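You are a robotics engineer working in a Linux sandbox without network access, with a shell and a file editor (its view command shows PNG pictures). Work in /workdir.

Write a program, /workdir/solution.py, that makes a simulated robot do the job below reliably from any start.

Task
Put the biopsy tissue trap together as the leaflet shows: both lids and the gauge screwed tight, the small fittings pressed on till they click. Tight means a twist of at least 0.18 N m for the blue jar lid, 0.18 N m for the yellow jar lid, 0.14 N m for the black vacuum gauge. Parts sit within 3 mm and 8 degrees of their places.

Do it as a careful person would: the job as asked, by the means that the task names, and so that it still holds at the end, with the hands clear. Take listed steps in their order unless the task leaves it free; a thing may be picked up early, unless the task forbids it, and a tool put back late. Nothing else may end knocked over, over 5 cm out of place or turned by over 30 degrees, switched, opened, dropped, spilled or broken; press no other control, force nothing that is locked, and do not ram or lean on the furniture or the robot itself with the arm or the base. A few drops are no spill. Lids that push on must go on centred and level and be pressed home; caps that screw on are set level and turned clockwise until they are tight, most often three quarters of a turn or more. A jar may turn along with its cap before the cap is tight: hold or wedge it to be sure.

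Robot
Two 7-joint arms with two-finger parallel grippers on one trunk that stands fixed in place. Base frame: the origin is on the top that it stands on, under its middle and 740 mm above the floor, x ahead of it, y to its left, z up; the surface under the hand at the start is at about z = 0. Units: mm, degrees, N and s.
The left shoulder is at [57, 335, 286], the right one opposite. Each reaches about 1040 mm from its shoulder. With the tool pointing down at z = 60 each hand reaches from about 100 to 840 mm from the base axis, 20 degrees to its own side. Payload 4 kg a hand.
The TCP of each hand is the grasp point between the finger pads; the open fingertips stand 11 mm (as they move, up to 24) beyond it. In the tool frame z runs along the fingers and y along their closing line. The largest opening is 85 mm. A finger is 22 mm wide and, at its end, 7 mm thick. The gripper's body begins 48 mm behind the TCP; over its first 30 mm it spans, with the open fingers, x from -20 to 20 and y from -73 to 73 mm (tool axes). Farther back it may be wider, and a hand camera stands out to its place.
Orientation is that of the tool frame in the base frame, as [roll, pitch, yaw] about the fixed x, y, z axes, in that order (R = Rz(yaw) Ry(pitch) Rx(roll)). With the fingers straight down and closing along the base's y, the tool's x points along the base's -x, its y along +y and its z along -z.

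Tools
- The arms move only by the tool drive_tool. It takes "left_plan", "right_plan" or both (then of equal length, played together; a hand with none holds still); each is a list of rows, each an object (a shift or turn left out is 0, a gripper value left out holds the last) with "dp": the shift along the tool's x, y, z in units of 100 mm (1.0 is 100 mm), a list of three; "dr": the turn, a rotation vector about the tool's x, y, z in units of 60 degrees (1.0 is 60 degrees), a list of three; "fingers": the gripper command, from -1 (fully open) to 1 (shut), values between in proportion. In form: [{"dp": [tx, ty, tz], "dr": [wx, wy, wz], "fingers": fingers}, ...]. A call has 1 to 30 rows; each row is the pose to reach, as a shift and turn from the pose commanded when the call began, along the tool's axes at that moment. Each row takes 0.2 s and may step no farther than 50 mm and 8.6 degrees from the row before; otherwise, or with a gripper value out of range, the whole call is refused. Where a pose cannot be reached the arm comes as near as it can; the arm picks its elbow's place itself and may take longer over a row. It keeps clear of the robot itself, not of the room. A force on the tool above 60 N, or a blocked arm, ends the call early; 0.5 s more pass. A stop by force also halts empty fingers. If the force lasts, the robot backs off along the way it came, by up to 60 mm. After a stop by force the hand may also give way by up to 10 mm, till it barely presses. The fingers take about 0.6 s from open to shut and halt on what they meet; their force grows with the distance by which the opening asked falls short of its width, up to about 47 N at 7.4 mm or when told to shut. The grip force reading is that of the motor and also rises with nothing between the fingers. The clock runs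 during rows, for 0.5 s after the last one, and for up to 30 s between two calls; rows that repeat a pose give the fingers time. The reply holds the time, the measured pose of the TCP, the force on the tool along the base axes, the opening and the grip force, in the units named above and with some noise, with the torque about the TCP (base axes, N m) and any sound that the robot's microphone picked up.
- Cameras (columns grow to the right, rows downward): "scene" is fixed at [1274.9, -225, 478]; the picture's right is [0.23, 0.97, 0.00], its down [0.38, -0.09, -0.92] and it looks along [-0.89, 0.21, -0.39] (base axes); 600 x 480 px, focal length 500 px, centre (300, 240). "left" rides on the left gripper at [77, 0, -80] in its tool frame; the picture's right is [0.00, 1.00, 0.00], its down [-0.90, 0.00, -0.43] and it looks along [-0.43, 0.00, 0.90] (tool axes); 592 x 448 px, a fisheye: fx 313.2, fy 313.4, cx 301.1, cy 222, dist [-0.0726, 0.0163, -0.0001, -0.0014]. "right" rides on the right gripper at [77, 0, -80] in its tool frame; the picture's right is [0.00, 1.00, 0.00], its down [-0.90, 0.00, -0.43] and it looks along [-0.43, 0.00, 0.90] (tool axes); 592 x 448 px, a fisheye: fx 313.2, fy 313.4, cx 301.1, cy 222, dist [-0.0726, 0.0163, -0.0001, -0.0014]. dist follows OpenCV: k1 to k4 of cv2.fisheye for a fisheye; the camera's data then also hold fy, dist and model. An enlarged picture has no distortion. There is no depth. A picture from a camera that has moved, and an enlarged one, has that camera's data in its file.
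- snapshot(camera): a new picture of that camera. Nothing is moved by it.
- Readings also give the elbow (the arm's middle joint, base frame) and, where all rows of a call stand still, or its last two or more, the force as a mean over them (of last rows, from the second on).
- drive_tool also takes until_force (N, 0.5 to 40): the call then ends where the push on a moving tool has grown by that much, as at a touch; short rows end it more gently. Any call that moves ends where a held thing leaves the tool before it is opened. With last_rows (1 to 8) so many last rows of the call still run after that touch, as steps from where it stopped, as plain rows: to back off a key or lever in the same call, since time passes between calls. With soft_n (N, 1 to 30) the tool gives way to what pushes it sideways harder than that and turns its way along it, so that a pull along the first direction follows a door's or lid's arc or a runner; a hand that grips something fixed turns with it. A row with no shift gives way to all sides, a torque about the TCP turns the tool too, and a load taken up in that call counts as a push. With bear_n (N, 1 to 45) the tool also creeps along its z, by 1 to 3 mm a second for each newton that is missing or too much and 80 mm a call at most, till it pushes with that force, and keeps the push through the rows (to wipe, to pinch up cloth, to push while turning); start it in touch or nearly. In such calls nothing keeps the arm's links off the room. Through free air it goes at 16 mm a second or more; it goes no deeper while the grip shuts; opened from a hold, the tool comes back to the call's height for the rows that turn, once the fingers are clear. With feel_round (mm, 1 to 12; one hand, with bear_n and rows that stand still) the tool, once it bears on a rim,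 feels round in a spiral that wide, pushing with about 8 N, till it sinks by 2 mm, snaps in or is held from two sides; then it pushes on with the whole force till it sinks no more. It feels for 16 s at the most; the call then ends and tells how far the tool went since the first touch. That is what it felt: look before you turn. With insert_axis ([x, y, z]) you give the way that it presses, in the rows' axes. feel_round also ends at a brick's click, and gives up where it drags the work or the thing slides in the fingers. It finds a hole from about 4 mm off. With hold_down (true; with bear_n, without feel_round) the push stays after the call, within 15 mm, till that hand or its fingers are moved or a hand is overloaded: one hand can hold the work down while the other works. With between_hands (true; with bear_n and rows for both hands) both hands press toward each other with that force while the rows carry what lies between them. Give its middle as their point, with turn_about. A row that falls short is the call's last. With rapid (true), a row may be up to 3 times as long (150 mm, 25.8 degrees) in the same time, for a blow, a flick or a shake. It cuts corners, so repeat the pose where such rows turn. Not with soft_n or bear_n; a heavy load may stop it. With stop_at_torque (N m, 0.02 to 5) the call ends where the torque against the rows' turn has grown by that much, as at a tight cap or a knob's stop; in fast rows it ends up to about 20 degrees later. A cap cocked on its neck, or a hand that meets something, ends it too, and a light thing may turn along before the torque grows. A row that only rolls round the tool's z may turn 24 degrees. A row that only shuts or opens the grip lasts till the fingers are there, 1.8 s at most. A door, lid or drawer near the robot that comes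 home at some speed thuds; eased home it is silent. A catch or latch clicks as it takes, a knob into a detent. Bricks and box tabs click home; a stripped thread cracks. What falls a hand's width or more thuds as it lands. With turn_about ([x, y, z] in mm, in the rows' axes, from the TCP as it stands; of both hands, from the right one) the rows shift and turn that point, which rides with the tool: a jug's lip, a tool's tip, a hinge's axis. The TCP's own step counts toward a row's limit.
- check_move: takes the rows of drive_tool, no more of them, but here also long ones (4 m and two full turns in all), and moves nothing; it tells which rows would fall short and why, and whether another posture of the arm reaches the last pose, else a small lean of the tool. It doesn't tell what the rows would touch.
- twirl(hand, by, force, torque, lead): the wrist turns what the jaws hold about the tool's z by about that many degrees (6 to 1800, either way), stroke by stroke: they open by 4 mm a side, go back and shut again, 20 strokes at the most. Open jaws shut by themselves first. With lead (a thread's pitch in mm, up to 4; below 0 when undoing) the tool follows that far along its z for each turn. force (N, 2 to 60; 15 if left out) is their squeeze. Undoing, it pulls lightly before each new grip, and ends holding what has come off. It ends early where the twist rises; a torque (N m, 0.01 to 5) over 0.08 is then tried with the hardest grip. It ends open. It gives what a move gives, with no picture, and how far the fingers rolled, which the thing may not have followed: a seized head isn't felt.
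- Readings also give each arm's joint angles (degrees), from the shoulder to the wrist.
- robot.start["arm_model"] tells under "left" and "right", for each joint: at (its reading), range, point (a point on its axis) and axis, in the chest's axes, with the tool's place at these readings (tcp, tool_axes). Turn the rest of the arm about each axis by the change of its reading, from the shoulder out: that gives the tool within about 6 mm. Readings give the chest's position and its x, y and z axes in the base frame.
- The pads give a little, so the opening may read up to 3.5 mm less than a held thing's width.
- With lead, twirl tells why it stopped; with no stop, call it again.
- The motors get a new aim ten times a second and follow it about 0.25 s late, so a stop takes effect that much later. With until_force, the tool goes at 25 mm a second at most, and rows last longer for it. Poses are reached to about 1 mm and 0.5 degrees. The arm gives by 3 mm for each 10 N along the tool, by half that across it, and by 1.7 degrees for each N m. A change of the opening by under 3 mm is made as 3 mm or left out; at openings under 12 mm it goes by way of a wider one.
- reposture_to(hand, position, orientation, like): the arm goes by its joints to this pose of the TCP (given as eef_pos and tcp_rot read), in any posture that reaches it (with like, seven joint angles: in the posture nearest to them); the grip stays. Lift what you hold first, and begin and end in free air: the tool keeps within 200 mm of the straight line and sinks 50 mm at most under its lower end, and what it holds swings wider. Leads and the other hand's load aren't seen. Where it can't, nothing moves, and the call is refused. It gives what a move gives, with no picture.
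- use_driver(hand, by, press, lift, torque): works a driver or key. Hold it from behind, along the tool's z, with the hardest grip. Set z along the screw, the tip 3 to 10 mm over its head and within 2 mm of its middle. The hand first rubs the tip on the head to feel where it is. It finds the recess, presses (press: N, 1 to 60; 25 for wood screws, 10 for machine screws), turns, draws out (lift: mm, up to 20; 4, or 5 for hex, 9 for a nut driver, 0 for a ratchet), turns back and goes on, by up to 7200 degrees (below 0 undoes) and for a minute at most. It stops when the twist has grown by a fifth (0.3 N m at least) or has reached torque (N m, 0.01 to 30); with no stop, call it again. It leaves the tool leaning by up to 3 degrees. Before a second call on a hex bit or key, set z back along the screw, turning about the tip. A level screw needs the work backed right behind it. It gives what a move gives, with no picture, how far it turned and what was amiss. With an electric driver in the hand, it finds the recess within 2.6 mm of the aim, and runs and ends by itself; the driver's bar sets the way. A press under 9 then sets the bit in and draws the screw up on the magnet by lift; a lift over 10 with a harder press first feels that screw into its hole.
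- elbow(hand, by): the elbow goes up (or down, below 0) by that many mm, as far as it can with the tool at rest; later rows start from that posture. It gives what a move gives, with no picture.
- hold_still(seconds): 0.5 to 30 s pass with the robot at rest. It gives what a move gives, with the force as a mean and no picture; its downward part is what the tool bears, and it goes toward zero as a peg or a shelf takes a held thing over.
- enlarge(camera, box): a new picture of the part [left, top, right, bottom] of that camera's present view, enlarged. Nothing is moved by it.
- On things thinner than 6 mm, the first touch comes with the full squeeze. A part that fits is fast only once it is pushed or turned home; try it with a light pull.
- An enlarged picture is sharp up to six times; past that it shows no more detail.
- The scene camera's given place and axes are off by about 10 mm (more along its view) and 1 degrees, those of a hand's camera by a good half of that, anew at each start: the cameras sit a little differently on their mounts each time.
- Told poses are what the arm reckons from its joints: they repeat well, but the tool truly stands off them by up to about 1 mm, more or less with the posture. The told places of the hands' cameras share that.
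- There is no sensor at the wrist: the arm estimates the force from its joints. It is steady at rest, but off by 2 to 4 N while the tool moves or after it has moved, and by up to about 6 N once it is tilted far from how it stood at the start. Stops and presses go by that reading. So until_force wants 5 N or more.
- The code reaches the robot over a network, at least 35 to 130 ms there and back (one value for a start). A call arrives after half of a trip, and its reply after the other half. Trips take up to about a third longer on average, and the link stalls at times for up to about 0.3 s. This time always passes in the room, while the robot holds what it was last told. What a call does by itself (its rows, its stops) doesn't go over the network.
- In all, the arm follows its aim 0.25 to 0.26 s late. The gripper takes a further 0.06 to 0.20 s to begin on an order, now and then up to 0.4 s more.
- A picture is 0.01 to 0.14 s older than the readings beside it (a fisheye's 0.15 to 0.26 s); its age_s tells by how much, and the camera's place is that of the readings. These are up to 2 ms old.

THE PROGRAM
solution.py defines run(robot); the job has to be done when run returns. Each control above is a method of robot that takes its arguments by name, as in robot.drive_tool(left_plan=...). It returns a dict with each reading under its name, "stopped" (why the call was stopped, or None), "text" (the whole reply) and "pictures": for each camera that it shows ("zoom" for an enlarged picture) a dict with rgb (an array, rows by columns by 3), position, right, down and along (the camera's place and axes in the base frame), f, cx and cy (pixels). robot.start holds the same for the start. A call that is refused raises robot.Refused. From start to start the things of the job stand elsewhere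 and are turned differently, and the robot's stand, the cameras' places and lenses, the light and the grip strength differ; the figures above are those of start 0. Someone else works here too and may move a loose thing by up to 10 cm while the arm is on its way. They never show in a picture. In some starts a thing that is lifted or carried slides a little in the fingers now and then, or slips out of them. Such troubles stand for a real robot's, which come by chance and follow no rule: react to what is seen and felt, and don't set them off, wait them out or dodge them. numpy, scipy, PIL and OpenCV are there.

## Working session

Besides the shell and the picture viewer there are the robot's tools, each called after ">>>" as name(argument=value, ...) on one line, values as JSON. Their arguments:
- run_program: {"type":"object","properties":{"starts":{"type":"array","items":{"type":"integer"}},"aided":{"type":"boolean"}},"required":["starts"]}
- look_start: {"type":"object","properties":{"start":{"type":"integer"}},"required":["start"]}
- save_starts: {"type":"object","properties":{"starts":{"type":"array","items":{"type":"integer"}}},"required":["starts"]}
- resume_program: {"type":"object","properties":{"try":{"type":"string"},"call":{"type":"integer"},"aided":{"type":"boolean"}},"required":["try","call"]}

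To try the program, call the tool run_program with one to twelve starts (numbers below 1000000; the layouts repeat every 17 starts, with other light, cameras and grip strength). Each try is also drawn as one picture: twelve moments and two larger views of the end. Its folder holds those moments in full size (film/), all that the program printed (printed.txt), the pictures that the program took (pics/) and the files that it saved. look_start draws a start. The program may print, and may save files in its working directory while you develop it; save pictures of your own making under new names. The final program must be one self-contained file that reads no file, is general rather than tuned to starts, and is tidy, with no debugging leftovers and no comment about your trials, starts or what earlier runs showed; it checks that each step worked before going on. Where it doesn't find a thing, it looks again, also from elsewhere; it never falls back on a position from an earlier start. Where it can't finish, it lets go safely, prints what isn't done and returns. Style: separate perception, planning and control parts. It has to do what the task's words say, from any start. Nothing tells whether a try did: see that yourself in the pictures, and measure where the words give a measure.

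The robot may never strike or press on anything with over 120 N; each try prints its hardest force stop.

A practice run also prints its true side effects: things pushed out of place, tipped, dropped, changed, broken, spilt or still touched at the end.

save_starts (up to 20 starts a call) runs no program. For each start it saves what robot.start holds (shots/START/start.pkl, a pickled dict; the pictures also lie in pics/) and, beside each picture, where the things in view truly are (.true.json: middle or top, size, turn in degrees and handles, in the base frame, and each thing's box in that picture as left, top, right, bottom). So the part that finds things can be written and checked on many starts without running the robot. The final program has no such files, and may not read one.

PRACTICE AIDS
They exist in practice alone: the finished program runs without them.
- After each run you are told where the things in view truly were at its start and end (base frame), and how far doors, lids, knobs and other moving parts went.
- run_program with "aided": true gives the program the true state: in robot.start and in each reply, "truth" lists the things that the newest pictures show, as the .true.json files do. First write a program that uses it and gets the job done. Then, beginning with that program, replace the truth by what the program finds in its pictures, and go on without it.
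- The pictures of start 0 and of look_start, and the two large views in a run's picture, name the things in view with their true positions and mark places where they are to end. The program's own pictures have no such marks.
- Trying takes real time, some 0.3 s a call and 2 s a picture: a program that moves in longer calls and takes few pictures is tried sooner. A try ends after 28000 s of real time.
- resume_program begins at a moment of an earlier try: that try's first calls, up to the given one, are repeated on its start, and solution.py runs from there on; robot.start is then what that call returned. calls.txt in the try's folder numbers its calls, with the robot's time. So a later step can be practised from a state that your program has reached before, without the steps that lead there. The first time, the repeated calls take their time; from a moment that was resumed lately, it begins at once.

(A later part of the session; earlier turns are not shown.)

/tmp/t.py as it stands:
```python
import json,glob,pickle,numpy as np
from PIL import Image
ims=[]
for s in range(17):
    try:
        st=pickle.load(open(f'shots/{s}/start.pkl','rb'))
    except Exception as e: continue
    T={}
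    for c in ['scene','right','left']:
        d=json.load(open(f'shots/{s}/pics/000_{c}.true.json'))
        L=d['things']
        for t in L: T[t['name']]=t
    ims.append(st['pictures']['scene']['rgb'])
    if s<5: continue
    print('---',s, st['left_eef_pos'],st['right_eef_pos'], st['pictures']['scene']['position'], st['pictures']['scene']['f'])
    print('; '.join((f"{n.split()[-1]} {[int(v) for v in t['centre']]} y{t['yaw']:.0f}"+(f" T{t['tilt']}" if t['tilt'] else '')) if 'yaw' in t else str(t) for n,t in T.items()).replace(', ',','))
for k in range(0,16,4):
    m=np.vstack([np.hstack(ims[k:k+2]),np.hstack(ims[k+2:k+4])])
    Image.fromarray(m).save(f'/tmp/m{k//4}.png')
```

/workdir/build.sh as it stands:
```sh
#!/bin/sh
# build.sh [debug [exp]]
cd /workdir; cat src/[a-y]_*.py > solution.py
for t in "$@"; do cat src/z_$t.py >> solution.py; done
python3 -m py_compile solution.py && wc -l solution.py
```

>>> resume_program(try="037_start66", call=81, aided=true)

```text
start 66: the program ran to its end; ended at 290 s after 62 calls; force stops 0; side effects: none; picture: runs/047_start66/film.png
truly, at the start (base frame, mm): trap stand middle [454.0, 49.0, 16.0], turned 62.0 degrees; collecting jar middle [564.0, -249.0, 39.0], turned 132.0 degrees; overflow jar middle [498.0, -175.0, 32.0], turned 132.0 degrees; green tissue basket middle [630.0, -191.0, 42.0], turned 132.0 degrees; white float cage middle [538.0, -102.0, 35.0], turned 55.0 degrees; orange float middle [230.0, 81.0, 18.0], turned 135.0 degrees; grey link pipe middle [296.0, 351.0, 25.0], turned -180.0 degrees; blue jar lid middle [698.0, -129.0, 20.0], turned 132.0 degrees; yellow jar lid middle [634.0, -19.0, 20.0], turned 87.0 degrees; purple check valve middle [267.0, 222.0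, 13.0], turned -13.0 degrees; white air filter middle [73.0, 132.0, 18.0], turned 138.0 degrees; silver hose barb middle [318.0, 191.0, 20.0], turned 135.0 degrees; black vacuum gauge middle [269.0, 141.0, 17.0], turned 135.0 degrees; red regulator knob middle [201.0, 169.0, 13.0], turned 54.0 degrees; brass silencer middle [366.0, 250.0, 13.0], turned -132.0 degrees; trap leaflet middle [294.0, -213.0, 133.0], turned 135.0 degrees
truly, at the end (base frame, mm): trap stand middle [454.0, 49.0, 16.0], turned 62.0 degrees; collecting jar middle [564.0, -249.0, 39.0], turned 132.0 degrees; overflow jar middle [498.0, -175.0, 32.0], turned 132.0 degrees; green tissue basket middle [630.0, -191.0, 42.0], turned 132.0 degrees; white float cage middle [538.0, -102.0, 35.0], turned 55.0 degrees; orange float middle [243.0, 86.0, 18.0], turned 137.0 degrees; grey link pipe middle [296.0, 284.0, 24.0], turned 170.0 degrees; blue jar lid middle [698.0, -129.0, 20.0], turned 132.0 degrees; yellow jar lid middle [634.0, -19.0, 20.0], turned 87.0 degrees; purple check valve middle [271.0, 227.0, 13.0], turned -11.0 degrees; white air filter middle [73.0, 132.0, 18.0], turned 138.0 degrees; silver hose barb middle [324.0, 198.0, 20.0], turned 137.0 degrees; black vacuum gauge middle [276.0, 147.0, 17.0], turned 137.0 degrees; red regulator knob middle [208.0, 173.0, 13.0], turned 56.0 degrees; brass silencer middle [367.0, 256.0, 13.0], turned -128.0 degrees; trap leaflet middle [294.0, -213.0, 133.0], turned 135.0 degrees
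fetched left [ 5.7  0.  49.9]
```

```bash
cd /workdir && cut -c1-190 runs/047_start66/log.txt | sed -n '12,70p'
```

```text
[93 169] centre 1 [0.21, 0.3, -0.39] rot [-0.1  0.   0. ]
[94 170]     l 2  [259.9 351.3  46.5] F [-0.1  0.3 -0.1] Mz -0.1 other [2.  1.  1.6] -0.17 op 12.0 J [  9 133  -5  35  11] E 640
[95 175]     r 19  [458.9 -69.8 251.1] F [-0.1 -0.3  0.5] Mz -0.08 other [-0.2  0.2 -0.2] -0.1 op 0.0 J [ 16  98 -14  54 -20] E 686
[96 179]     r 14  [287.5 228.8 269.5] F [ 0.6 -0.4 -0.7] Mz 0.06 other [ 0.2 -0.1 -0.2] -0.1 op 0.0 J [  9  78  -9  55 -60] E 652
[97 181]     r 10  [238.  269.4  69.1] F [-0.6  0.1 -0.1] Mz -0.07 other [-0.2  0.3 -0.2] -0.09 op 0.0 J [  7  90 -13  26 -62] E 582
[98 183]     r 4  [239.6 276.6  39.7] F [ 1.4 -0.6  1.7] Mz 0.03 other [-0.2  0.3 -0.2] -0.1 op 0.0 J [  6  89 -13  23 -62] E 563
[99 185]     r 6 {'until_force': 6.0} [240.5 276.9  28.9] F [0.2 0.5 0.4] Mz 0.06 other [-0.4  0.7 -0.5] -0.06 op 0.0 J [  5  89 -14  22 -61] E 556 stopped in row 6 (right hand): the force o
[100 186]     r 4 {'bear_n': 15, 'hold_down': True} [240.6 276.9  28.6] F [-0.9 -8.7 15. ] Mz 0.11 other [-0.4  0.6 -0.4] -0.06 op 0.0 J [  5  89 -14  22 -61] E 557
[101 188]     r 4 {'bear_n': 30, 'hold_down': True} [240.7 276.9  28.4] F [ -3.5 -15.7  28. ] Mz 0.16 other [-0.3  0.7 -0.4] -0.05 op 0.0 J [  5  89 -14  22 -61] E 557
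[102 189]     r 4 {'bear_n': 45, 'hold_down': True} [240.6 276.9  28.2] F [ -3.9 -19.4  39.8] Mz 0.21 other [-0.4  0.7 -0.4] -0.05 op 0.0 J [  4  90 -14  21 -60] E 557
[103 190]     r 4 {'bear_n': 45, 'hold_down': True} [240.6 276.8  28.2] F [ -3.7 -18.2  42.4] Mz 0.25 other [-0.4  0.5 -0.3] -0.05 op 0.0 J [  4  90 -14  20 -60] E 558
[104 195]     l 20  [259.8 351.2  46.7] F [  1.7   0.4 -14.4] Mz -0.05 other [ -3.7 -18.1  42.5] 0.29 op 12.0 J [  9 133  -5  35  11] E 641
[105 200] MOVED trap fittings tray [0. 4. 0.]
[105 200]     l 20  [260.1 354.6  46.9] F [  0.7   9.2 -25. ] Mz -0.1 other [ -3.  -13.7  40.7] 0.21 op 12.0 J [ 10 133  -5  34  10] E 642
[106 204]     l 20  [260.  354.2  47.9] F [  0.6   9.1 -30.4] Mz -0.18 other [ -3.  -13.8  40.8] 0.23 op 12.0 J [ 10 133  -5  34  10] E 643
[107 209]     l 20  [259.8 354.2  48.7] F [  0.5   8.2 -31.4] Mz -0.18 other [ -3.  -13.9  40.9] 0.23 op 12.0 J [ 10 133  -4  35  10] E 643
[108 214]     l 20  [259.7 353.9  49.2] F [  0.5   7.9 -32.3] Mz -0.19 other [ -2.9 -14.   41.1] 0.23 op 12.0 J [ 10 133  -4  35  10] E 642
[109 218]     l 20  [259.4 354.1  49.8] F [  0.1   7.6 -31.2] Mz -0.25 other [ -3. -14.  41.] 0.23 op 12.0 J [ 10 133  -4  35  10] E 644
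[110 223]     l 20  [259.4 354.   50.5] F [  0.5   8.  -31.2] Mz -0.19 other [ -3.  -13.9  41.1] 0.23 op 12.0 J [ 10 133  -4  35  10] E 644
[111 228]     l 20  [259.4 353.7  51.6] F [  2.1   7.4 -32.2] Mz -0.22 other [ -3.2 -14.1  41.8] 0.21 op 12.0 J [ 10 133  -4  35  10] E 645
[112 232]     l 20  [259.1 353.7  52. ] F [  2.    5.2 -32.5] Mz -0.21 other [ -3.2 -13.9  41.6] 0.2 op 12.0 J [ 10 133  -4  36  10] E 645
[113 237] MOVED trap fittings tray [7. 3. 0.]
[113 237]     l 20  [257.4 353.5  53.8] F [ -2.1   9.3 -28.2] Mz -0.38 other [ -1.3 -10.5  39.1] 0.28 op 12.9 J [ 10 133  -4  36   9] E 646
[114 241]     l 20  [259.2 351.2  64. ] F [-0.8 -0.5  0.5] Mz -0.24 other [ -1.3 -12.3  42. ] 0.22 op 12.4 J [ 10 132  -4  39  10] E 652
[115 243] MOVED trap fittings tray [ 0. -1.  0.]
[115 243]     r 4  [239.9 271.9  47.2] F [-0.8  1.5  0.6] Mz -0.05 other [-0.8 -0.4  0.5] -0.21 op 0.0 J [  5  92 -14  21 -61] E 570
[116 248]     r 21  [445.8  -7.3 329.7] F [-0.9  0.3  0.9] Mz -0.07 other [-0.8 -0.5  0.5] -0.24 op 0.0 J [ 14  84 -11  67 -30] E 688
[117 251]     r 15  [ 417.2 -325.4  336.6] F [0.7 0.5 0.7] Mz -0.12 other [-0.7 -0.4  0.3] -0.23 op 0.0 J [ 25 103  -4  69   4] E 707
[118 254]     r 8  [ 357.3 -398.7  378.7] F [0.9 0.2 0.6] Mz -0.1 other [-0.8 -0.4  0.4] -0.22 op 0.0 J [ 27 102   4  77   8] E 700
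[119 254]     l 2  [260.  351.4  71.7] F [-1.6  0.5  0.4] Mz -0.21 other [0.9 0.2 0.6] -0.09 op 12.0 J [ 10 132  -4  40  10] E 657
[120 257]     l 10  [261.4 296.7  75. ] F [-0.2  0.6  0.1] Mz -0.03 other [0.9 0.2 0.5] -0.09 op 12.0 J [  3 131   2  41   6] E 659
[121 257] held link pipe 0.67 foot [48.5 -0.4 22.6] moved [ 0.1 -0.4 -3.6] rot [ 0.1  4.1 -0.8] err [-0.3 -0.5  0.1] tilt 4.2/6
[122 260]     l 4  [263.4 296.2  49.3] F [0.3 0.8 0. ] Mz 0.09 other [1.  0.2 0.5] -0.09 op 12.0 J [  3 128   2  41   6] E 632
[123 261]     l 4 {'until_force': 6} [263.7 296.2  47.1] F [-0.4  1.1  0.4] Mz -0.03 other [0.9 0.1 0.5] -0.09 op 12.0 J [  3 128   2  41   6] E 631 stopped in row 4 (left hand): the force o
[124 262]     l 2  [263.7 296.2  47.1] F [-0.5  1.3  0.3] Mz -0.03 other [1.  0.1 0.6] -0.09 op 32.9 J [  3 128   2  41   6] E 631
[125 264]     l 4  [271.6 293.6  87.2] F [-0.5  0.4 -1.8] Mz -0.2 other [0.9 0.1 0.5] -0.09 op 32.9 J [  3 126   2  50   6] E 653
[126 266]     l 9  [270.6 293.5 158.1] F [-0.9  0.3  0.1] Mz -0.17 other [0.9 0.  0.5] -0.09 op 32.9 J [  3 128   2  55   7] E 697
[127 266] check_part link pipe True 0.89 moved [1.3 0.1 1.1] err [0.2 0.1 1.1] tilt 0.2/0
[128 266] take link pipe left yaw -20 lean 10 op 32 None
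[129 269]     l 9  [301.8 282.2  84.6] F [-1.2  2.1  0.2] Mz 0.0 other [0.9 0.  0.5] -0.09 op 32.9 J [  2 132   1  35   7] E 673
[130 269] check_part link pipe True 0.78 moved [0.3 0.3 0.3] err [0.5 0.4 1.4] tilt 0.3/0
[131 270]     l 2  [301.8 282.2  84.8] F [-1.2  2.   0.1] Mz 0.01 other [0.9 0.  0.5] -0.09 op 32.9 J [  2 132   1  35   7] E 673
[132 272]     l 6 {'until_force': 10} [300.2 283.5  55.4] F [ 0.3  0.  -1.4] Mz 0.02 other [0.9 0.  0.5] -0.08 op 32.9 J [  2 133   0  29   8] E 658
[133 273]     l 2  [300.1 283.6  55.6] F [ 0.4 -0.1 -1.4] Mz 0.02 other [0.9 0.  0.5] -0.09 op 32.9 J [  2 134   0  29   8] E 658
[133 273] centre 1 [0.08, 0.11, 0.15] rot [-0.1  0.1  0. ]
[134 275]     l 2  [300.2 283.5  55.6] F [-0.3 -0.8  0.5] Mz -0.09 other [1.  0.  0.6] -0.09 op 12.0 J [  2 134   1  28   7] E 659
[135 276]     l 4  [300.3 284.   80.4] F [0.  1.3 0.4] Mz -0.21 other [1.  0.  0.5] -0.09 op 12.0 J [  2 132   1  34   7] E 672
[136 278]     l 7  [298.8 283.7  83.9] F [-2.1  0.8  1.2] Mz -0.15 other [1.  0.  0.5] -0.09 op 12.0 J [  4 132  -2  35   2] E 674
[137 278] held link pipe 0.69 foot [ 5.6 -0.1 50. ] moved [-0.1 -0.2  0.1] rot [ 0.1 -0.6  0. ] err [0.1 0.4 0.6] tilt 0.5/0
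[138 280]     l 4  [298.8 283.4  59.7] F [ 1.  -0.3 -0.5] Mz -0.05 other [ 1.  -0.1  0.5] -0.09 op 12.0 J [  4 134  -3  29   3] E 662
[139 282]     l 4 {'until_force': 6} [298.4 283.4  55.8] F [ 0.2 -1.3 -0.1] Mz 0.0 other [1.  0.  0.5] -0.1 op 12.0 J [  3 134  -3  28   3] E 659 stopped in row 4 (left hand): the force on t
[140 284]     l 2  [298.5 283.4  55.7] F [ 1.4 -0.8  0. ] Mz 0.04 other [1.  0.  0.5] -0.09 op 33.1 J [  3 134  -3  28   3] E 659
[141 285]     l 3  [300.4 282.5  85. ] F [-1.   2.1 -0.1] Mz -0.19 other [1.  0.  0.5] -0.1 op 33.1 J [  4 132  -2  35   2] E 674
[142 288]     l 15  [353.5 390.6 377.6] F [-0.1  0.7  1.3] Mz -0.3 other [1.  0.  0.5] -0.09 op 33.1 J [ 14 102   1  78  11] E 702
[143 290]     l 4  [357.3 400.8 377.4] F [-0.4  0.1  1. ] Mz -0.03 other [0.9 0.  0.6] -0.08 op 33.1 J [ 16 102   0  76  12] E 702
```

```bash
cd /workdir && ./build.sh debug
```

```text
2570 solution.py
```

>>> run_program(starts=[78,83,84,85,86,87,88,89,90,91], aided=true)

```text
start 78: the program ran to its end; ended at 1714 s after 924 calls; force stops 0; side effects: none; picture: runs/048_start78/film.png
truly, at the start (base frame, mm): trap stand middle [437.0, 33.0, 16.0], turned 70.0 degrees; collecting jar middle [574.0, -256.0, 39.0], turned 134.0 degrees; overflow jar middle [504.0, -184.0, 32.0], turned 134.0 degrees; green tissue basket middle [637.0, -195.0, 42.0], turned 134.0 degrees; white float cage middle [573.0, -102.0, 35.0], turned -41.0 degrees; orange float middle [231.0, 81.0, 18.0], turned 135.0 degrees; grey link pipe middle [305.0, 340.0, 23.0], turned -102.0 degrees; blue jar lid middle [703.0, -131.0, 20.0], turned 134.0 degrees; yellow jar lid middle [634.0, -59.0, 20.0], turned 134.0 degrees; purple check valve middle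 [181.0, 241.0, 13.0], turned 24.0 degrees; white air filter middle [80.0, 127.0, 18.0], turned 71.0 degrees; silver hose barb middle [318.0, 191.0, 20.0], turned 135.0 degrees; black vacuum gauge middle [269.0, 141.0, 17.0], turned 135.0 degrees; red regulator knob middle [344.0, 284.0, 13.0], turned -165.0 degrees; brass silencer middle [284.0, 204.0, 13.0], turned -85.0 degrees; trap leaflet middle [252.0, -182.0, 133.0], turned 137.0 degrees
truly, at the end (base frame, mm): trap stand middle [437.0, 32.0, 16.0], turned 70.0 degrees; collecting jar middle [394.0, 3.0, 41.0], turned 81.0 degrees; overflow jar middle [423.0, 81.0, 34.0], turned -170.0 degrees; green tissue basket middle [395.0, 3.0, 48.0], turned -129.0 degrees; white float cage middle [424.0, 81.0, 41.0], turned 53.0 degrees; grey link pipe middle [409.0, 42.0, 133.0], turned 70.0 degrees; blue jar lid middle [394.0, 3.0, 84.0], turned -6.0 degrees; yellow jar lid middle [423.0, 81.0, 70.0], turned -53.0 degrees; purple check valve middle [394.0, 3.0, 107.0], turned -19.0 degrees; white air filter middle [423.0, 81.0, 100.0], turned -60.0 degrees; silver hose barb middle [454.0, -57.0, 38.0], turned 65.0 degrees; black vacuum gauge middle [470.0, -11.0, 35.0], turned 144.0 degrees; red regulator knob middle [490.0, 45.0, 31.0], turned -104.0 degrees; brass silencer middle [506.0, 88.0, 36.0], turned 108.0 degrees; trap leaflet middle [252.0, -182.0, 133.0], turned 137.0 degrees; trap fittings tray middle [255.0, 198.0, 6.0], turned 135.0 degrees
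[310 608] REL blue lid end rel -86 left 10 jar 79 lid z [68.0, 99.0] tilt 0
Trouble: the yellow lid sits askew.
   at call 354
[379 754] insert yellow lid False foot-seat [-2.  -2.7 14.8] F [-0.2 -1.5  1.6]
[391 788] insert yellow lid False foot-seat [-2.  -3.7 15.4] F [ 1.4  0.8 -0.1]
[477 948] REL yellow lid end rel 116 left -1 jar -170 lid z [54.0, 85.0] tilt 0
[777 1468] REL vacuum gauge down rel 74 left 1 jar 70 lid z [22.0, 48.0] tilt 0
[924 1714] END undone [] real 4209

start 83: the program ran to its end; ended at 1731 s after 917 calls; force stops 0; side effects: none; picture: runs/048_start83/film.png
truly, at the start (base frame, mm): trap stand middle [454.0, 49.0, 16.0], turned 62.0 degrees; collecting jar middle [564.0, -249.0, 39.0], turned 132.0 degrees; overflow jar middle [498.0, -175.0, 32.0], turned 132.0 degrees; green tissue basket middle [630.0, -191.0, 42.0], turned 132.0 degrees; white float cage middle [538.0, -102.0, 35.0], turned 55.0 degrees; orange float middle [230.0, 81.0, 18.0], turned 135.0 degrees; grey link pipe middle [296.0, 351.0, 25.0], turned -180.0 degrees; blue jar lid middle [698.0, -129.0, 20.0], turned 132.0 degrees; yellow jar lid middle [634.0, -19.0, 20.0], turned 87.0 degrees; purple check valve middle [267.0, 222.0, 13.0], turned -13.0 degrees; white air filter middle [73.0, 132.0, 18.0], turned 138.0 degrees; silver hose barb middle [318.0, 191.0, 20.0], turned 135.0 degrees; black vacuum gauge middle [269.0, 141.0, 17.0], turned 135.0 degrees; red regulator knob middle [201.0, 169.0, 13.0], turned 54.0 degrees; brass silencer middle [366.0, 250.0, 13.0], turned -132.0 degrees; trap leaflet middle [294.0, -213.0, 133.0], turned 135.0 degrees
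truly, at the end (base frame, mm): trap stand middle [454.0, 48.0, 16.0], turned 62.0 degrees; collecting jar middle [409.0, 24.0, 41.0], turned 92.0 degrees; overflow jar middle [447.0, 100.0, 34.0], turned 101.0 degrees; green tissue basket middle [409.0, 25.0, 48.0], turned 65.0 degrees; white float cage middle [446.0, 100.0, 41.0], turned 169.0 degrees; grey link pipe middle [428.0, 62.0, 133.0], turned -117.0 degrees; blue jar lid middle [409.0, 24.0, 84.0], turned -60.0 degrees; yellow jar lid middle [447.0, 100.0, 70.0], turned -84.0 degrees; purple check valve middle [409.0, 24.0, 107.0], turned -19.0 degrees; white air filter middle [447.0, 100.0, 100.0], turned -134.0 degrees; silver hose barb middle [458.0, -43.0, 38.0], turned -142.0 degrees; black vacuum gauge middle [481.0, 0.0, 35.0], turned -12.0 degrees; red regulator knob middle [509.0, 53.0, 31.0], turned 167.0 degrees; brass silencer middle [649.0, -59.0, 18.0], turned -69.0 degrees; trap leaflet middle [294.0, -213.0, 133.0], turned 135.0 degrees; trap fittings tray middle [256.0, 203.0, 6.0], turned 135.0 degrees
Trouble: the overflow jar is not in its place.
   at call 118
[131 260] read_part overflow jar [ 496.4 -174.6    4. ] [ 559.1 -228.     4. ] err [-0.9  0.1  0. ] tilt 0.0/0
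[320 608] REL blue lid end rel -153 left 0 jar 92 lid z [68.0, 99.0] tilt 0
[422 812] REL yellow lid end rel 175 left 0 jar 100 lid z [54.0, 85.0] tilt 0
[773 1480] REL vacuum gauge down rel -74 left 1 jar 62 lid z [22.0, 48.0] tilt 0
Trouble: the silencer slipped out of the fingers.
   at call 908
Trouble: the right hand fell short of its goal.
   at call 910
Trouble: the right hand fell short of its goal.
   at call 911
Trouble: the right hand fell short of its goal.
   at call 912
Trouble: the right hand fell short of its goal.
   at call 913
Trouble: the right hand fell short of its goal.
   at call 914
Trouble: the right hand fell short of its goal.
   at call 915
[917 1731] END undone ['silencer'] real 4224

start 84: the program ran to its end; ended at 1672 s after 946 calls; force stops 0; side effects: none; picture: runs/048_start84/film.png
truly, at the start (base frame, mm): trap stand middle [479.0, 50.0, 16.0], turned 150.0 degrees; collecting jar middle [578.0, -256.0, 39.0], turned 135.0 degrees; overflow jar middle [508.0, -185.0, 32.0], turned 135.0 degrees; green tissue basket middle [641.0, -194.0, 42.0], turned 135.0 degrees; white float cage middle [575.0, -91.0, 35.0], turned -109.0 degrees; orange float middle [231.0, 81.0, 18.0], turned 135.0 degrees; grey link pipe middle [328.0, 272.0, 24.0], turned 135.0 degrees; blue jar lid middle [706.0, -129.0, 20.0], turned 135.0 degrees; yellow jar lid middle [635.0, -58.0, 20.0], turned 135.0 degrees; purple check valve middle [223.0, 159.0, 13.0], turned 119.0 degrees; white air filter middle [197.0, 233.0, 22.0], turned -117.0 degrees; silver hose barb middle [318.0, 191.0, 20.0], turned 135.0 degrees; black vacuum gauge middle [269.0, 141.0, 17.0], turned 135.0 degrees; red regulator knob middle [380.0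, 289.0, 9.0], turned -38.0 degrees; brass silencer middle [130.0, 76.0, 9.0], turned -86.0 degrees; trap leaflet middle [260.0, -215.0, 133.0], turned 137.0 degrees
truly, at the end (base frame, mm): trap stand middle [479.0, 51.0, 16.0], turned 151.0 degrees; collecting jar middle [500.0, 5.0, 41.0], turned -114.0 degrees; overflow jar middle [428.0, 44.0, 34.0], turned 60.0 degrees; green tissue basket middle [500.0, 5.0, 48.0], turned 145.0 degrees; white float cage middle [427.0, 45.0, 41.0], turned -14.0 degrees; grey link pipe middle [464.0, 24.0, 133.0], turned 151.0 degrees; blue jar lid middle [500.0, 5.0, 84.0], turned -74.0 degrees; yellow jar lid middle [428.0, 44.0, 70.0], turned -60.0 degrees; purple check valve middle [500.0, 5.0, 107.0], turned -107.0 degrees; white air filter middle [428.0, 44.0, 100.0], turned 171.0 degrees; silver hose barb middle [569.0, 52.0, 38.0], turned -35.0 degrees; black vacuum gauge middle [528.0, 76.0, 35.0], turned -129.0 degrees; red regulator knob middle [475.0, 105.0, 31.0], turned -68.0 degrees; brass silencer middle [435.0, 128.0, 36.0], turned 36.0 degrees; trap leaflet middle [260.0, -215.0, 133.0], turned 137.0 degrees; trap fittings tray middle [254.0, 198.0, 6.0], turned 135.0 degrees
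Trouble: the collecting jar slipped out of the fingers.
   at call 96
[109 216] read_part collecting jar [ 578.1 -251.8   33. ] [ 576.1 -255.2    4. ] err [ 0.1  0.8 -0. ] tilt 0.0/0
Trouble: the float is not in its place.
   at call 223
[236 418] read_part float [230.   81.1   4.1] [259.1  89.8   4. ] err [-0.9 -0.2 -0. ] tilt 0.0/0
[355 634] REL blue lid end rel 40 left 1 jar -115 lid z [68.0, 99.0] tilt 0
[461 841] REL yellow lid end rel -120 left 0 jar 62 lid z [54.0, 86.0] tilt 1
[766 1364] REL vacuum gauge down rel 81 left 1 jar 150 lid z [22.0, 48.0] tilt 0
Trouble: the fingers met something on their way to the regulator knob.
   at call 821
[946 1672] END undone [] real 3949

start 85: the program ran to its end; ended at 1571 s after 880 calls; force stops 0; side effects: none; picture: runs/048_start85/film.png
truly, at the start (base frame, mm): trap stand middle [411.0, 15.0, 16.0], turned 124.0 degrees; collecting jar middle [578.0, -256.0, 39.0], turned 135.0 degrees; overflow jar middle [508.0, -185.0, 32.0], turned 135.0 degrees; green tissue basket middle [641.0, -194.0, 42.0], turned 135.0 degrees; white float cage middle [610.0, -71.0, 35.0], turned 42.0 degrees; orange float middle [231.0, 81.0, 18.0], turned 135.0 degrees; grey link pipe middle [275.0, 244.0, 24.0], turned -164.0 degrees; blue jar lid middle [706.0, -129.0, 20.0], turned 135.0 degrees; yellow jar lid middle [540.0, 121.0, 16.0], turned -150.0 degrees; purple check valve middle [220.0, 293.0, 13.0], turned -176.0 degrees; white air filter middle [171.0, 131.0, 22.0], turned 45.0 degrees; silver hose barb middle [318.0, 191.0, 20.0], turned 135.0 degrees; black vacuum gauge middle [269.0, 141.0, 17.0], turned 135.0 degrees; red regulator knob middle [221.0, 170.0, 13.0], turned 42.0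 degrees; brass silencer middle [135.0, 78.0, 9.0], turned 25.0 degrees; trap jar tray middle [608.0, -155.0, 6.0], turned 135.0 degrees
truly, at the end (base frame, mm): trap stand middle [412.0, 15.0, 16.0], turned 124.0 degrees; collecting jar middle [411.0, -37.0, 41.0], turned 65.0 degrees; overflow jar middle [364.0, 32.0, 34.0], turned 65.0 degrees; green tissue basket middle [410.0, -37.0, 48.0], turned -114.0 degrees; white float cage middle [364.0, 32.0, 41.0], turned 158.0 degrees; grey link pipe middle [387.0, -3.0, 133.0], turned 124.0 degrees; blue jar lid middle [411.0, -37.0, 84.0], turned -64.0 degrees; yellow jar lid middle [364.0, 32.0, 70.0], turned -12.0 degrees; purple check valve middle [411.0, -37.0, 107.0], turned 157.0 degrees; white air filter middle [364.0, 32.0, 100.0], turned -12.0 degrees; silver hose barb middle [493.0, -24.0, 38.0], turned 99.0 degrees; black vacuum gauge middle [466.0, 16.0, 35.0], turned -150.0 degrees; red regulator knob middle [433.0, 65.0, 31.0], turned 35.0 degrees; brass silencer middle [407.0, 103.0, 36.0], turned 74.0 degrees; trap leaflet middle [257.0, -212.0, 133.0], turned 139.0 degrees; trap fittings tray middle [255.0, 198.0, 6.0], turned 135.0 degrees
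Trouble: the tissue basket is not in its place.
   at call 140
[153 294] read_part tissue basket [ 640.9 -193.     4.1] [ 614. -143.    4.] err [ 0.1 -0.1 -0.5] tilt 0.1/0
[347 628] REL blue lid end rel -128 left 1 jar 61 lid z [68.0, 99.0] tilt 0
[462 848] REL yellow lid end rel -76 left 0 jar 65 lid z [54.0, 85.0] tilt 0
[743 1350] REL vacuum gauge down rel 85 left 0 jar 124 lid z [22.0, 48.0] tilt 0
[880 1571] END undone [] real 3581

start 86: the program ran to its end; ended at 1570 s after 864 calls; force stops 0; side effects: none; picture: runs/048_start86/film.png
truly, at the start (base frame, mm): trap stand middle [421.0, 12.0, 16.0], turned 126.0 degrees; collecting jar middle [585.0, -231.0, 39.0], turned 132.0 degrees; overflow jar middle [518.0, -157.0, 32.0], turned 132.0 degrees; green tissue basket middle [650.0, -173.0, 42.0], turned 132.0 degrees; white float cage middle [575.0, -108.0, 35.0], turned 52.0 degrees; orange float middle [231.0, 81.0, 18.0], turned 135.0 degrees; grey link pipe middle [283.0, 259.0, 24.0], turned 8.0 degrees; blue jar lid middle [719.0, -111.0, 20.0], turned 132.0 degrees; yellow jar lid middle [455.0, 151.0, 16.0], turned -145.0 degrees; purple check valve middle [171.0, 62.0, 9.0], turned -133.0 degrees; white air filter middle [188.0, 195.0, 22.0], turned 133.0 degrees; silver hose barb middle [318.0, 191.0, 20.0], turned 135.0 degrees; black vacuum gauge middle [269.0, 141.0, 17.0], turned 135.0 degrees; red regulator knob middle [226.0, 166.0, 13.0], turned -52.0 degrees; brass silencer middle [116.0, 94.0, 9.0], turned 93.0 degrees; trap leaflet middle [245.0, -195.0, 133.0], turned 132.0 degrees
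truly, at the end (base frame, mm): trap stand middle [422.0, 12.0, 16.0], turned 126.0 degrees; collecting jar middle [422.0, -39.0, 41.0], turned 164.0 degrees; overflow jar middle [373.0, 29.0, 34.0], turned -110.0 degrees; green tissue basket middle [423.0, -38.0, 48.0], turned -104.0 degrees; white float cage middle [373.0, 30.0, 41.0], turned 105.0 degrees; grey link pipe middle [398.0, -4.0, 133.0], turned 126.0 degrees; blue jar lid middle [422.0, -39.0, 84.0], turned -37.0 degrees; yellow jar lid middle [373.0, 29.0, 70.0], turned 83.0 degrees; purple check valve middle [422.0, -39.0, 107.0], turned -91.0 degrees; white air filter middle [373.0, 29.0, 100.0], turned 109.0 degrees; silver hose barb middle [505.0, -24.0, 38.0], turned 101.0 degrees; black vacuum gauge middle [477.0, 15.0, 35.0], turned -151.0 degrees; red regulator knob middle [442.0, 64.0, 31.0], turned 144.0 degrees; brass silencer middle [414.0, 101.0, 36.0], turned -58.0 degrees; trap leaflet middle [245.0, -195.0, 133.0], turned 132.0 degrees; trap fittings tray middle [255.0, 198.0, 6.0], turned 135.0 degrees
[302 583] REL blue lid end rel 159 left 0 jar 164 lid z [68.0, 99.0] tilt 0
[404 792] REL yellow lid end rel -167 left 0 jar -110 lid z [54.0, 86.0] tilt 1
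[715 1337] REL vacuum gauge down rel 83 left 1 jar 126 lid z [22.0, 48.0] tilt 0
[864 1570] END undone [] real 3758

start 87: the program ran to its end; ended at 1510 s after 852 calls; force stops 0; side effects: none; picture: runs/048_start87/film.png
truly, at the start (base frame, mm): trap stand middle [436.0, 35.0, 16.0], turned -55.0 degrees; collecting jar middle [168.0, -154.0, 39.0], turned 45.0 degrees; overflow jar middle [239.0, -83.0, 32.0], turned 45.0 degrees; green tissue basket middle [231.0, -216.0, 42.0], turned 45.0 degrees; white float cage middle [341.0, -53.0, 31.0], turned 147.0 degrees; orange float middle [505.0, 194.0, 18.0], turned 45.0 degrees; grey link pipe middle [793.0, 120.0, 20.0], turned -113.0 degrees; blue jar lid middle [296.0, -281.0, 20.0], turned 45.0 degrees; yellow jar lid middle [575.0, -73.0, 16.0], turned 123.0 degrees; purple check valve middle [617.0, 266.0, 13.0], turned -93.0 degrees; white air filter middle [560.0, 340.0, 19.0], turned 168.0 degrees; silver hose barb middle [615.0, 106.0, 20.0], turned 45.0 degrees; black vacuum gauge middle [566.0, 156.0, 17.0], turned 45.0 degrees; red regulator knob middle [519.0, 291.0, 9.0], turned -138.0 degrees; brass silencer middle [589.0, 235.0, 13.0], turned 136.0 degrees; trap leaflet middle [287.0, 241.0, 133.0], turned 45.0 degrees
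truly, at the end (base frame, mm): trap stand middle [436.0, 34.0, 16.0], turned -55.0 degrees; collecting jar middle [437.0, 86.0, 41.0], turned -95.0 degrees; overflow jar middle [485.0, 17.0, 34.0], turned -35.0 degrees; green tissue basket middle [437.0, 86.0, 48.0], turned 94.0 degrees; white float cage middle [485.0, 16.0, 41.0], turned -11.0 degrees; grey link pipe middle [461.0, 51.0, 133.0], turned 125.0 degrees; blue jar lid middle [437.0, 86.0, 84.0], turned -154.0 degrees; yellow jar lid middle [485.0, 17.0, 70.0], turned -175.0 degrees; purple check valve middle [437.0, 86.0, 107.0], turned -18.0 degrees; white air filter middle [485.0, 17.0, 100.0], turned -15.0 degrees; silver hose barb middle [354.0, 72.0, 38.0], turned 10.0 degrees; black vacuum gauge middle [382.0, 33.0, 35.0], turned -59.0 degrees; red regulator knob middle [416.0, -17.0, 31.0], turned 156.0 degrees; brass silencer middle [442.0, -54.0, 36.0], turned -7.0 degrees; trap leaflet middle [287.0, 241.0, 133.0], turned 45.0 degrees; trap jar tray middle [269.0, -184.0, 6.0], turned 45.0 degrees
[311 582] REL blue lid end rel -58 left -1 jar -95 lid z [68.0, 99.0] tilt 0
[417 783] REL yellow lid end rel -140 left 0 jar -35 lid z [54.0, 85.0] tilt 0
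[692 1260] REL vacuum gauge down rel -4 left 1 jar -55 lid z [22.0, 48.0] tilt 0
[852 1510] END undone [] real 3574

start 88: the program ran to its end; ended at 1702 s after 933 calls; force stops 0; side effects: none; picture: runs/048_start88/film.png
truly, at the start (base frame, mm): trap stand middle [488.0, 53.0, 16.0], turned -131.0 degrees; collecting jar middle [578.0, -256.0, 39.0], turned 135.0 degrees; overflow jar middle [508.0, -185.0, 32.0], turned 135.0 degrees; green tissue basket middle [641.0, -194.0, 42.0], turned 135.0 degrees; white float cage middle [571.0, -95.0, 35.0], turned 9.0 degrees; orange float middle [231.0, 81.0, 18.0], turned 135.0 degrees; grey link pipe middle [338.0, 292.0, 23.0], turned 30.0 degrees; blue jar lid middle [706.0, -129.0, 20.0], turned 135.0 degrees; yellow jar lid middle [629.0, -25.0, 20.0], turned -19.0 degrees; purple check valve middle [315.0, 364.0, 9.0], turned 41.0 degrees; white air filter middle [268.0, 303.0, 22.0], turned -83.0 degrees; silver hose barb middle [318.0, 191.0, 20.0], turned 135.0 degrees; black vacuum gauge middle [269.0, 141.0, 17.0], turned 135.0 degrees; red regulator knob middle [160.0, 73.0, 9.0], turned -20.0 degrees; brass silencer middle [225.0, 187.0, 13.0], turned 57.0 degrees; trap leaflet middle [250.0, -187.0, 133.0], turned 134.0 degrees
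truly, at the end (base frame, mm): trap stand middle [489.0, 53.0, 16.0], turned -131.0 degrees; collecting jar middle [539.0, 65.0, 41.0], turned -115.0 degrees; overflow jar middle [485.0, 2.0, 34.0], turned -149.0 degrees; green tissue basket middle [539.0, 66.0, 48.0], turned -93.0 degrees; white float cage middle [484.0, 2.0, 41.0], turned -89.0 degrees; grey link pipe middle [512.0, 33.0, 133.0], turned 49.0 degrees; blue jar lid middle [539.0, 65.0, 84.0], turned 75.0 degrees; yellow jar lid middle [485.0, 2.0, 70.0], turned 111.0 degrees; purple check valve middle [539.0, 65.0, 107.0], turned 169.0 degrees; white air filter middle [485.0, 2.0, 100.0], turned 51.0 degrees; silver hose barb middle [505.0, 142.0, 38.0], turned -156.0 degrees; black vacuum gauge middle [474.0, 106.0, 35.0], turned -24.0 degrees; red regulator knob middle [434.0, 61.0, 31.0], turned 29.0 degrees; brass silencer middle [404.0, 26.0, 36.0], turned -47.0 degrees; trap leaflet middle [250.0, -187.0, 133.0], turned 134.0 degrees; trap fittings tray middle [255.0, 198.0, 6.0], turned 135.0 degrees
[316 588] REL blue lid end rel -170 left 1 jar -115 lid z [68.0, 99.0] tilt 0
[347 672] insert yellow lid False foot-seat [-2.8  2.1 14.8] F [ 0.4  1.  -0.9]
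[361 707] insert yellow lid False foot-seat [-3.9  2.1 15.1] F [-0.1  0.2 -1.5]
[375 741] insert yellow lid False foot-seat [-0.2  5.5 14.1] F [-0.4  0.4 -1.5]
Trouble: the yellow lid did not go onto its place.
   at call 381
[482 942] REL yellow lid end rel -100 left 0 jar -149 lid z [54.0, 85.0] tilt 0
[794 1458] REL vacuum gauge down rel 107 left 2 jar -131 lid z [22.0, 48.0] tilt 0
[933 1702] END undone [] real 4173

start 89: the program ran to its end; ended at 1660 s after 889 calls; force stops 0; side effects: none; picture: runs/048_start89/film.png
truly, at the start (base frame, mm): trap stand middle [468.0, 57.0, 16.0], turned 14.0 degrees; collecting jar middle [590.0, -237.0, 39.0], turned 133.0 degrees; overflow jar middle [521.0, -165.0, 32.0], turned 133.0 degrees; green tissue basket middle [654.0, -177.0, 42.0], turned 133.0 degrees; white float cage middle [585.0, -104.0, 35.0], turned 133.0 degrees; orange float middle [228.0, 87.0, 18.0], turned 134.0 degrees; grey link pipe middle [348.0, 301.0, 23.0], turned -91.0 degrees; blue jar lid middle [721.0, -114.0, 20.0], turned 133.0 degrees; yellow jar lid middle [640.0, -77.0, 20.0], turned 28.0 degrees; purple check valve middle [296.0, 321.0, 13.0], turned -85.0 degrees; white air filter middle [126.0, 80.0, 18.0], turned 120.0 degrees; silver hose barb middle [318.0, 195.0, 20.0], turned 134.0 degrees; black vacuum gauge middle [268.0, 147.0, 17.0], turned 134.0 degrees; red regulator knob middle [48.0, 154.0, 9.0], turned 36.0 degrees; brass silencer middle [244.0, 310.0, 13.0], turned 174.0 degrees; trap fittings tray middle [255.0, 204.0, 6.0], turned 134.0 degrees
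truly, at the end (base frame, mm): trap stand middle [468.0, 57.0, 16.0], turned 14.0 degrees; collecting jar middle [420.0, 76.0, 41.0], turned -99.0 degrees; overflow jar middle [502.0, 96.0, 34.0], turned 148.0 degrees; green tissue basket middle [420.0, 75.0, 48.0], turned -114.0 degrees; white float cage middle [502.0, 96.0, 41.0], turned -94.0 degrees; grey link pipe middle [461.0, 86.0, 133.0], turned -166.0 degrees; blue jar lid middle [420.0, 75.0, 84.0], turned -120.0 degrees; yellow jar lid middle [502.0, 96.0, 70.0], turned -28.0 degrees; purple check valve middle [420.0, 75.0, 107.0], turned -77.0 degrees; white air filter middle [502.0, 96.0, 100.0], turned 106.0 degrees; silver hose barb middle [404.0, -7.0, 38.0], turned 147.0 degrees; black vacuum gauge middle [451.0, 5.0, 35.0], turned 79.0 degrees; red regulator knob middle [509.0, 19.0, 31.0], turned 0.0 degrees; brass silencer middle [553.0, 31.0, 36.0], turned -155.0 degrees; trap leaflet middle [288.0, -236.0, 133.0], turned 141.0 degrees; trap fittings tray middle [255.0, 204.0, 6.0], turned 134.0 degrees
[311 613] REL blue lid end rel -21 left 13 jar -99 lid z [68.0, 99.0] tilt 0
[410 828] REL yellow lid end rel -177 left -3 jar 149 lid z [54.0, 85.0] tilt 0
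[739 1394] REL vacuum gauge down rel 65 left 1 jar 14 lid z [22.0, 48.0] tilt 0
[889 1660] END undone [] real 4078

start 90: the program ran to its end; ended at 1608 s after 865 calls; force stops 0; side effects: none; picture: runs/048_start90/film.png
truly, at the start (base frame, mm): trap stand middle [490.0, 30.0, 16.0], turned 43.0 degrees; collecting jar middle [578.0, -256.0, 39.0], turned 135.0 degrees; overflow jar middle [508.0, -185.0, 32.0], turned 135.0 degrees; green tissue basket middle [641.0, -194.0, 42.0], turned 135.0 degrees; white float cage middle [570.0, -123.0, 35.0], turned 135.0 degrees; orange float middle [265.0, 95.0, 18.0], turned 133.0 degrees; grey link pipe middle [291.0, 331.0, 23.0], turned -19.0 degrees; blue jar lid middle [706.0, -129.0, 20.0], turned 135.0 degrees; yellow jar lid middle [646.0, -78.0, 20.0], turned -170.0 degrees; purple check valve middle [169.0, 182.0, 13.0], turned -88.0 degrees; white air filter middle [319.0, 245.0, 22.0], turned 146.0 degrees; silver hose barb middle [357.0, 202.0, 20.0], turned 133.0 degrees; black vacuum gauge middle [306.0, 154.0, 17.0], turned 133.0 degrees; red regulator knob middle [119.0, 136.0, 9.0], turned 58.0 degrees; brass silencer middle [212.0, 255.0, 13.0], turned -112.0 degrees; trap leaflet middle [258.0, -203.0, 133.0], turned 129.0 degrees
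truly, at the end (base frame, mm): trap stand middle [490.0, 30.0, 16.0], turned 43.0 degrees; collecting jar middle [439.0, 24.0, 41.0], turned -174.0 degrees; overflow jar middle [500.0, 81.0, 34.0], turned 91.0 degrees; green tissue basket middle [440.0, 23.0, 48.0], turned -124.0 degrees; white float cage middle [500.0, 80.0, 41.0], turned -106.0 degrees; grey link pipe middle [470.0, 52.0, 133.0], turned 43.0 degrees; blue jar lid middle [439.0, 24.0, 84.0], turned 25.0 degrees; yellow jar lid middle [500.0, 81.0, 70.0], turned 76.0 degrees; purple check valve middle [439.0, 24.0, 107.0], turned -117.0 degrees; white air filter middle [500.0, 81.0, 100.0], turned 103.0 degrees; silver hose barb middle [465.0, -57.0, 38.0], turned -165.0 degrees; black vacuum gauge middle [500.0, -24.0, 35.0], turned 90.0 degrees; red regulator knob middle [543.0, 17.0, 31.0], turned 131.0 degrees; brass silencer middle [532.0, 103.0, 15.0], turned -160.0 degrees; trap leaflet middle [258.0, -203.0, 133.0], turned 129.0 degrees; trap fittings tray middle [294.0, 211.0, 6.0], turned 133.0 degrees
Trouble: the float is not in its place.
   at call 196
[210 414] read_part float [264.6  94.8   4.1] [259.2 171.2   4. ] err [-0.8 -0.8  0. ] tilt 0.0/0
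[333 644] REL blue lid end rel -160 left 1 jar -174 lid z [68.0, 99.0] tilt 0
[428 837] REL yellow lid end rel -15 left 1 jar 91 lid z [54.0, 85.0] tilt 0
[714 1336] REL vacuum gauge down rel 48 left 1 jar 43 lid z [22.0, 48.0] tilt 0
Trouble: the silencer slipped out of the fingers.
   at call 856
Trouble: the right hand fell short of its goal.
   at call 858
Trouble: the right hand fell short of its goal.
   at call 859
Trouble: the right hand fell short of its goal.
   at call 860
Trouble: the right hand fell short of its goal.
   at call 861
Trouble: the right hand fell short of its goal.
   at call 862
Trouble: the right hand fell short of its goal.
   at call 863
[865 1608] END undone ['silencer'] real 3760

start 91: the program ran to its end; ended at 1512 s after 846 calls; force stops 0; side effects: none; picture: runs/048_start91/film.png
truly, at the start (base frame, mm): trap stand middle [476.0, 70.0, 16.0], turned 136.0 degrees; collecting jar middle [578.0, -256.0, 39.0], turned 135.0 degrees; overflow jar middle [508.0, -185.0, 32.0], turned 135.0 degrees; green tissue basket middle [641.0, -194.0, 42.0], turned 135.0 degrees; white float cage middle [533.0, -107.0, 35.0], turned 96.0 degrees; orange float middle [231.0, 81.0, 18.0], turned 135.0 degrees; grey link pipe middle [365.0, 305.0, 23.0], turned 98.0 degrees; blue jar lid middle [706.0, -129.0, 20.0], turned 135.0 degrees; yellow jar lid middle [646.0, -57.0, 20.0], turned -158.0 degrees; purple check valve middle [265.0, 267.0, 13.0], turned -23.0 degrees; white air filter middle [150.0, 189.0, 22.0], turned 149.0 degrees; silver hose barb middle [318.0, 191.0, 20.0], turned 135.0 degrees; black vacuum gauge middle [269.0, 141.0, 17.0], turned 135.0 degrees; red regulator knob middle [109.0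, 106.0, 9.0], turned 109.0 degrees; brass silencer middle [247.0, 195.0, 13.0], turned 93.0 degrees; trap leaflet middle [297.0, -247.0, 133.0], turned 127.0 degrees
truly, at the end (base frame, mm): trap stand middle [477.0, 71.0, 16.0], turned 136.0 degrees; collecting jar middle [486.0, 20.0, 41.0], turned 61.0 degrees; overflow jar middle [426.0, 79.0, 34.0], turned -105.0 degrees; green tissue basket middle [486.0, 19.0, 48.0], turned -143.0 degrees; white float cage middle [426.0, 80.0, 41.0], turned -158.0 degrees; grey link pipe middle [456.0, 50.0, 133.0], turned 136.0 degrees; blue jar lid middle [486.0, 20.0, 84.0], turned -109.0 degrees; yellow jar lid middle [426.0, 79.0, 70.0], turned -98.0 degrees; purple check valve middle [486.0, 20.0, 107.0], turned -162.0 degrees; white air filter middle [426.0, 79.0, 100.0], turned 24.0 degrees; silver hose barb middle [565.0, 49.0, 38.0], turned 110.0 degrees; black vacuum gauge middle [531.0, 83.0, 35.0], turned 152.0 degrees; red regulator knob middle [488.0, 125.0, 31.0], turned 145.0 degrees; brass silencer middle [455.0, 157.0, 36.0], turned -7.0 degrees; trap leaflet middle [297.0, -247.0, 133.0], turned 127.0 degrees; trap fittings tray middle [255.0, 198.0, 6.0], turned 135.0 degrees
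[303 559] REL blue lid end rel -170 left 0 jar 61 lid z [68.0, 99.0] tilt 0
[408 778] REL yellow lid end rel 7 left 9 jar -105 lid z [54.0, 86.0] tilt 1
[697 1273] REL vacuum gauge down rel 16 left 1 jar 136 lid z [22.0, 48.0] tilt 0
[846 1512] END undone [] real 3593
```

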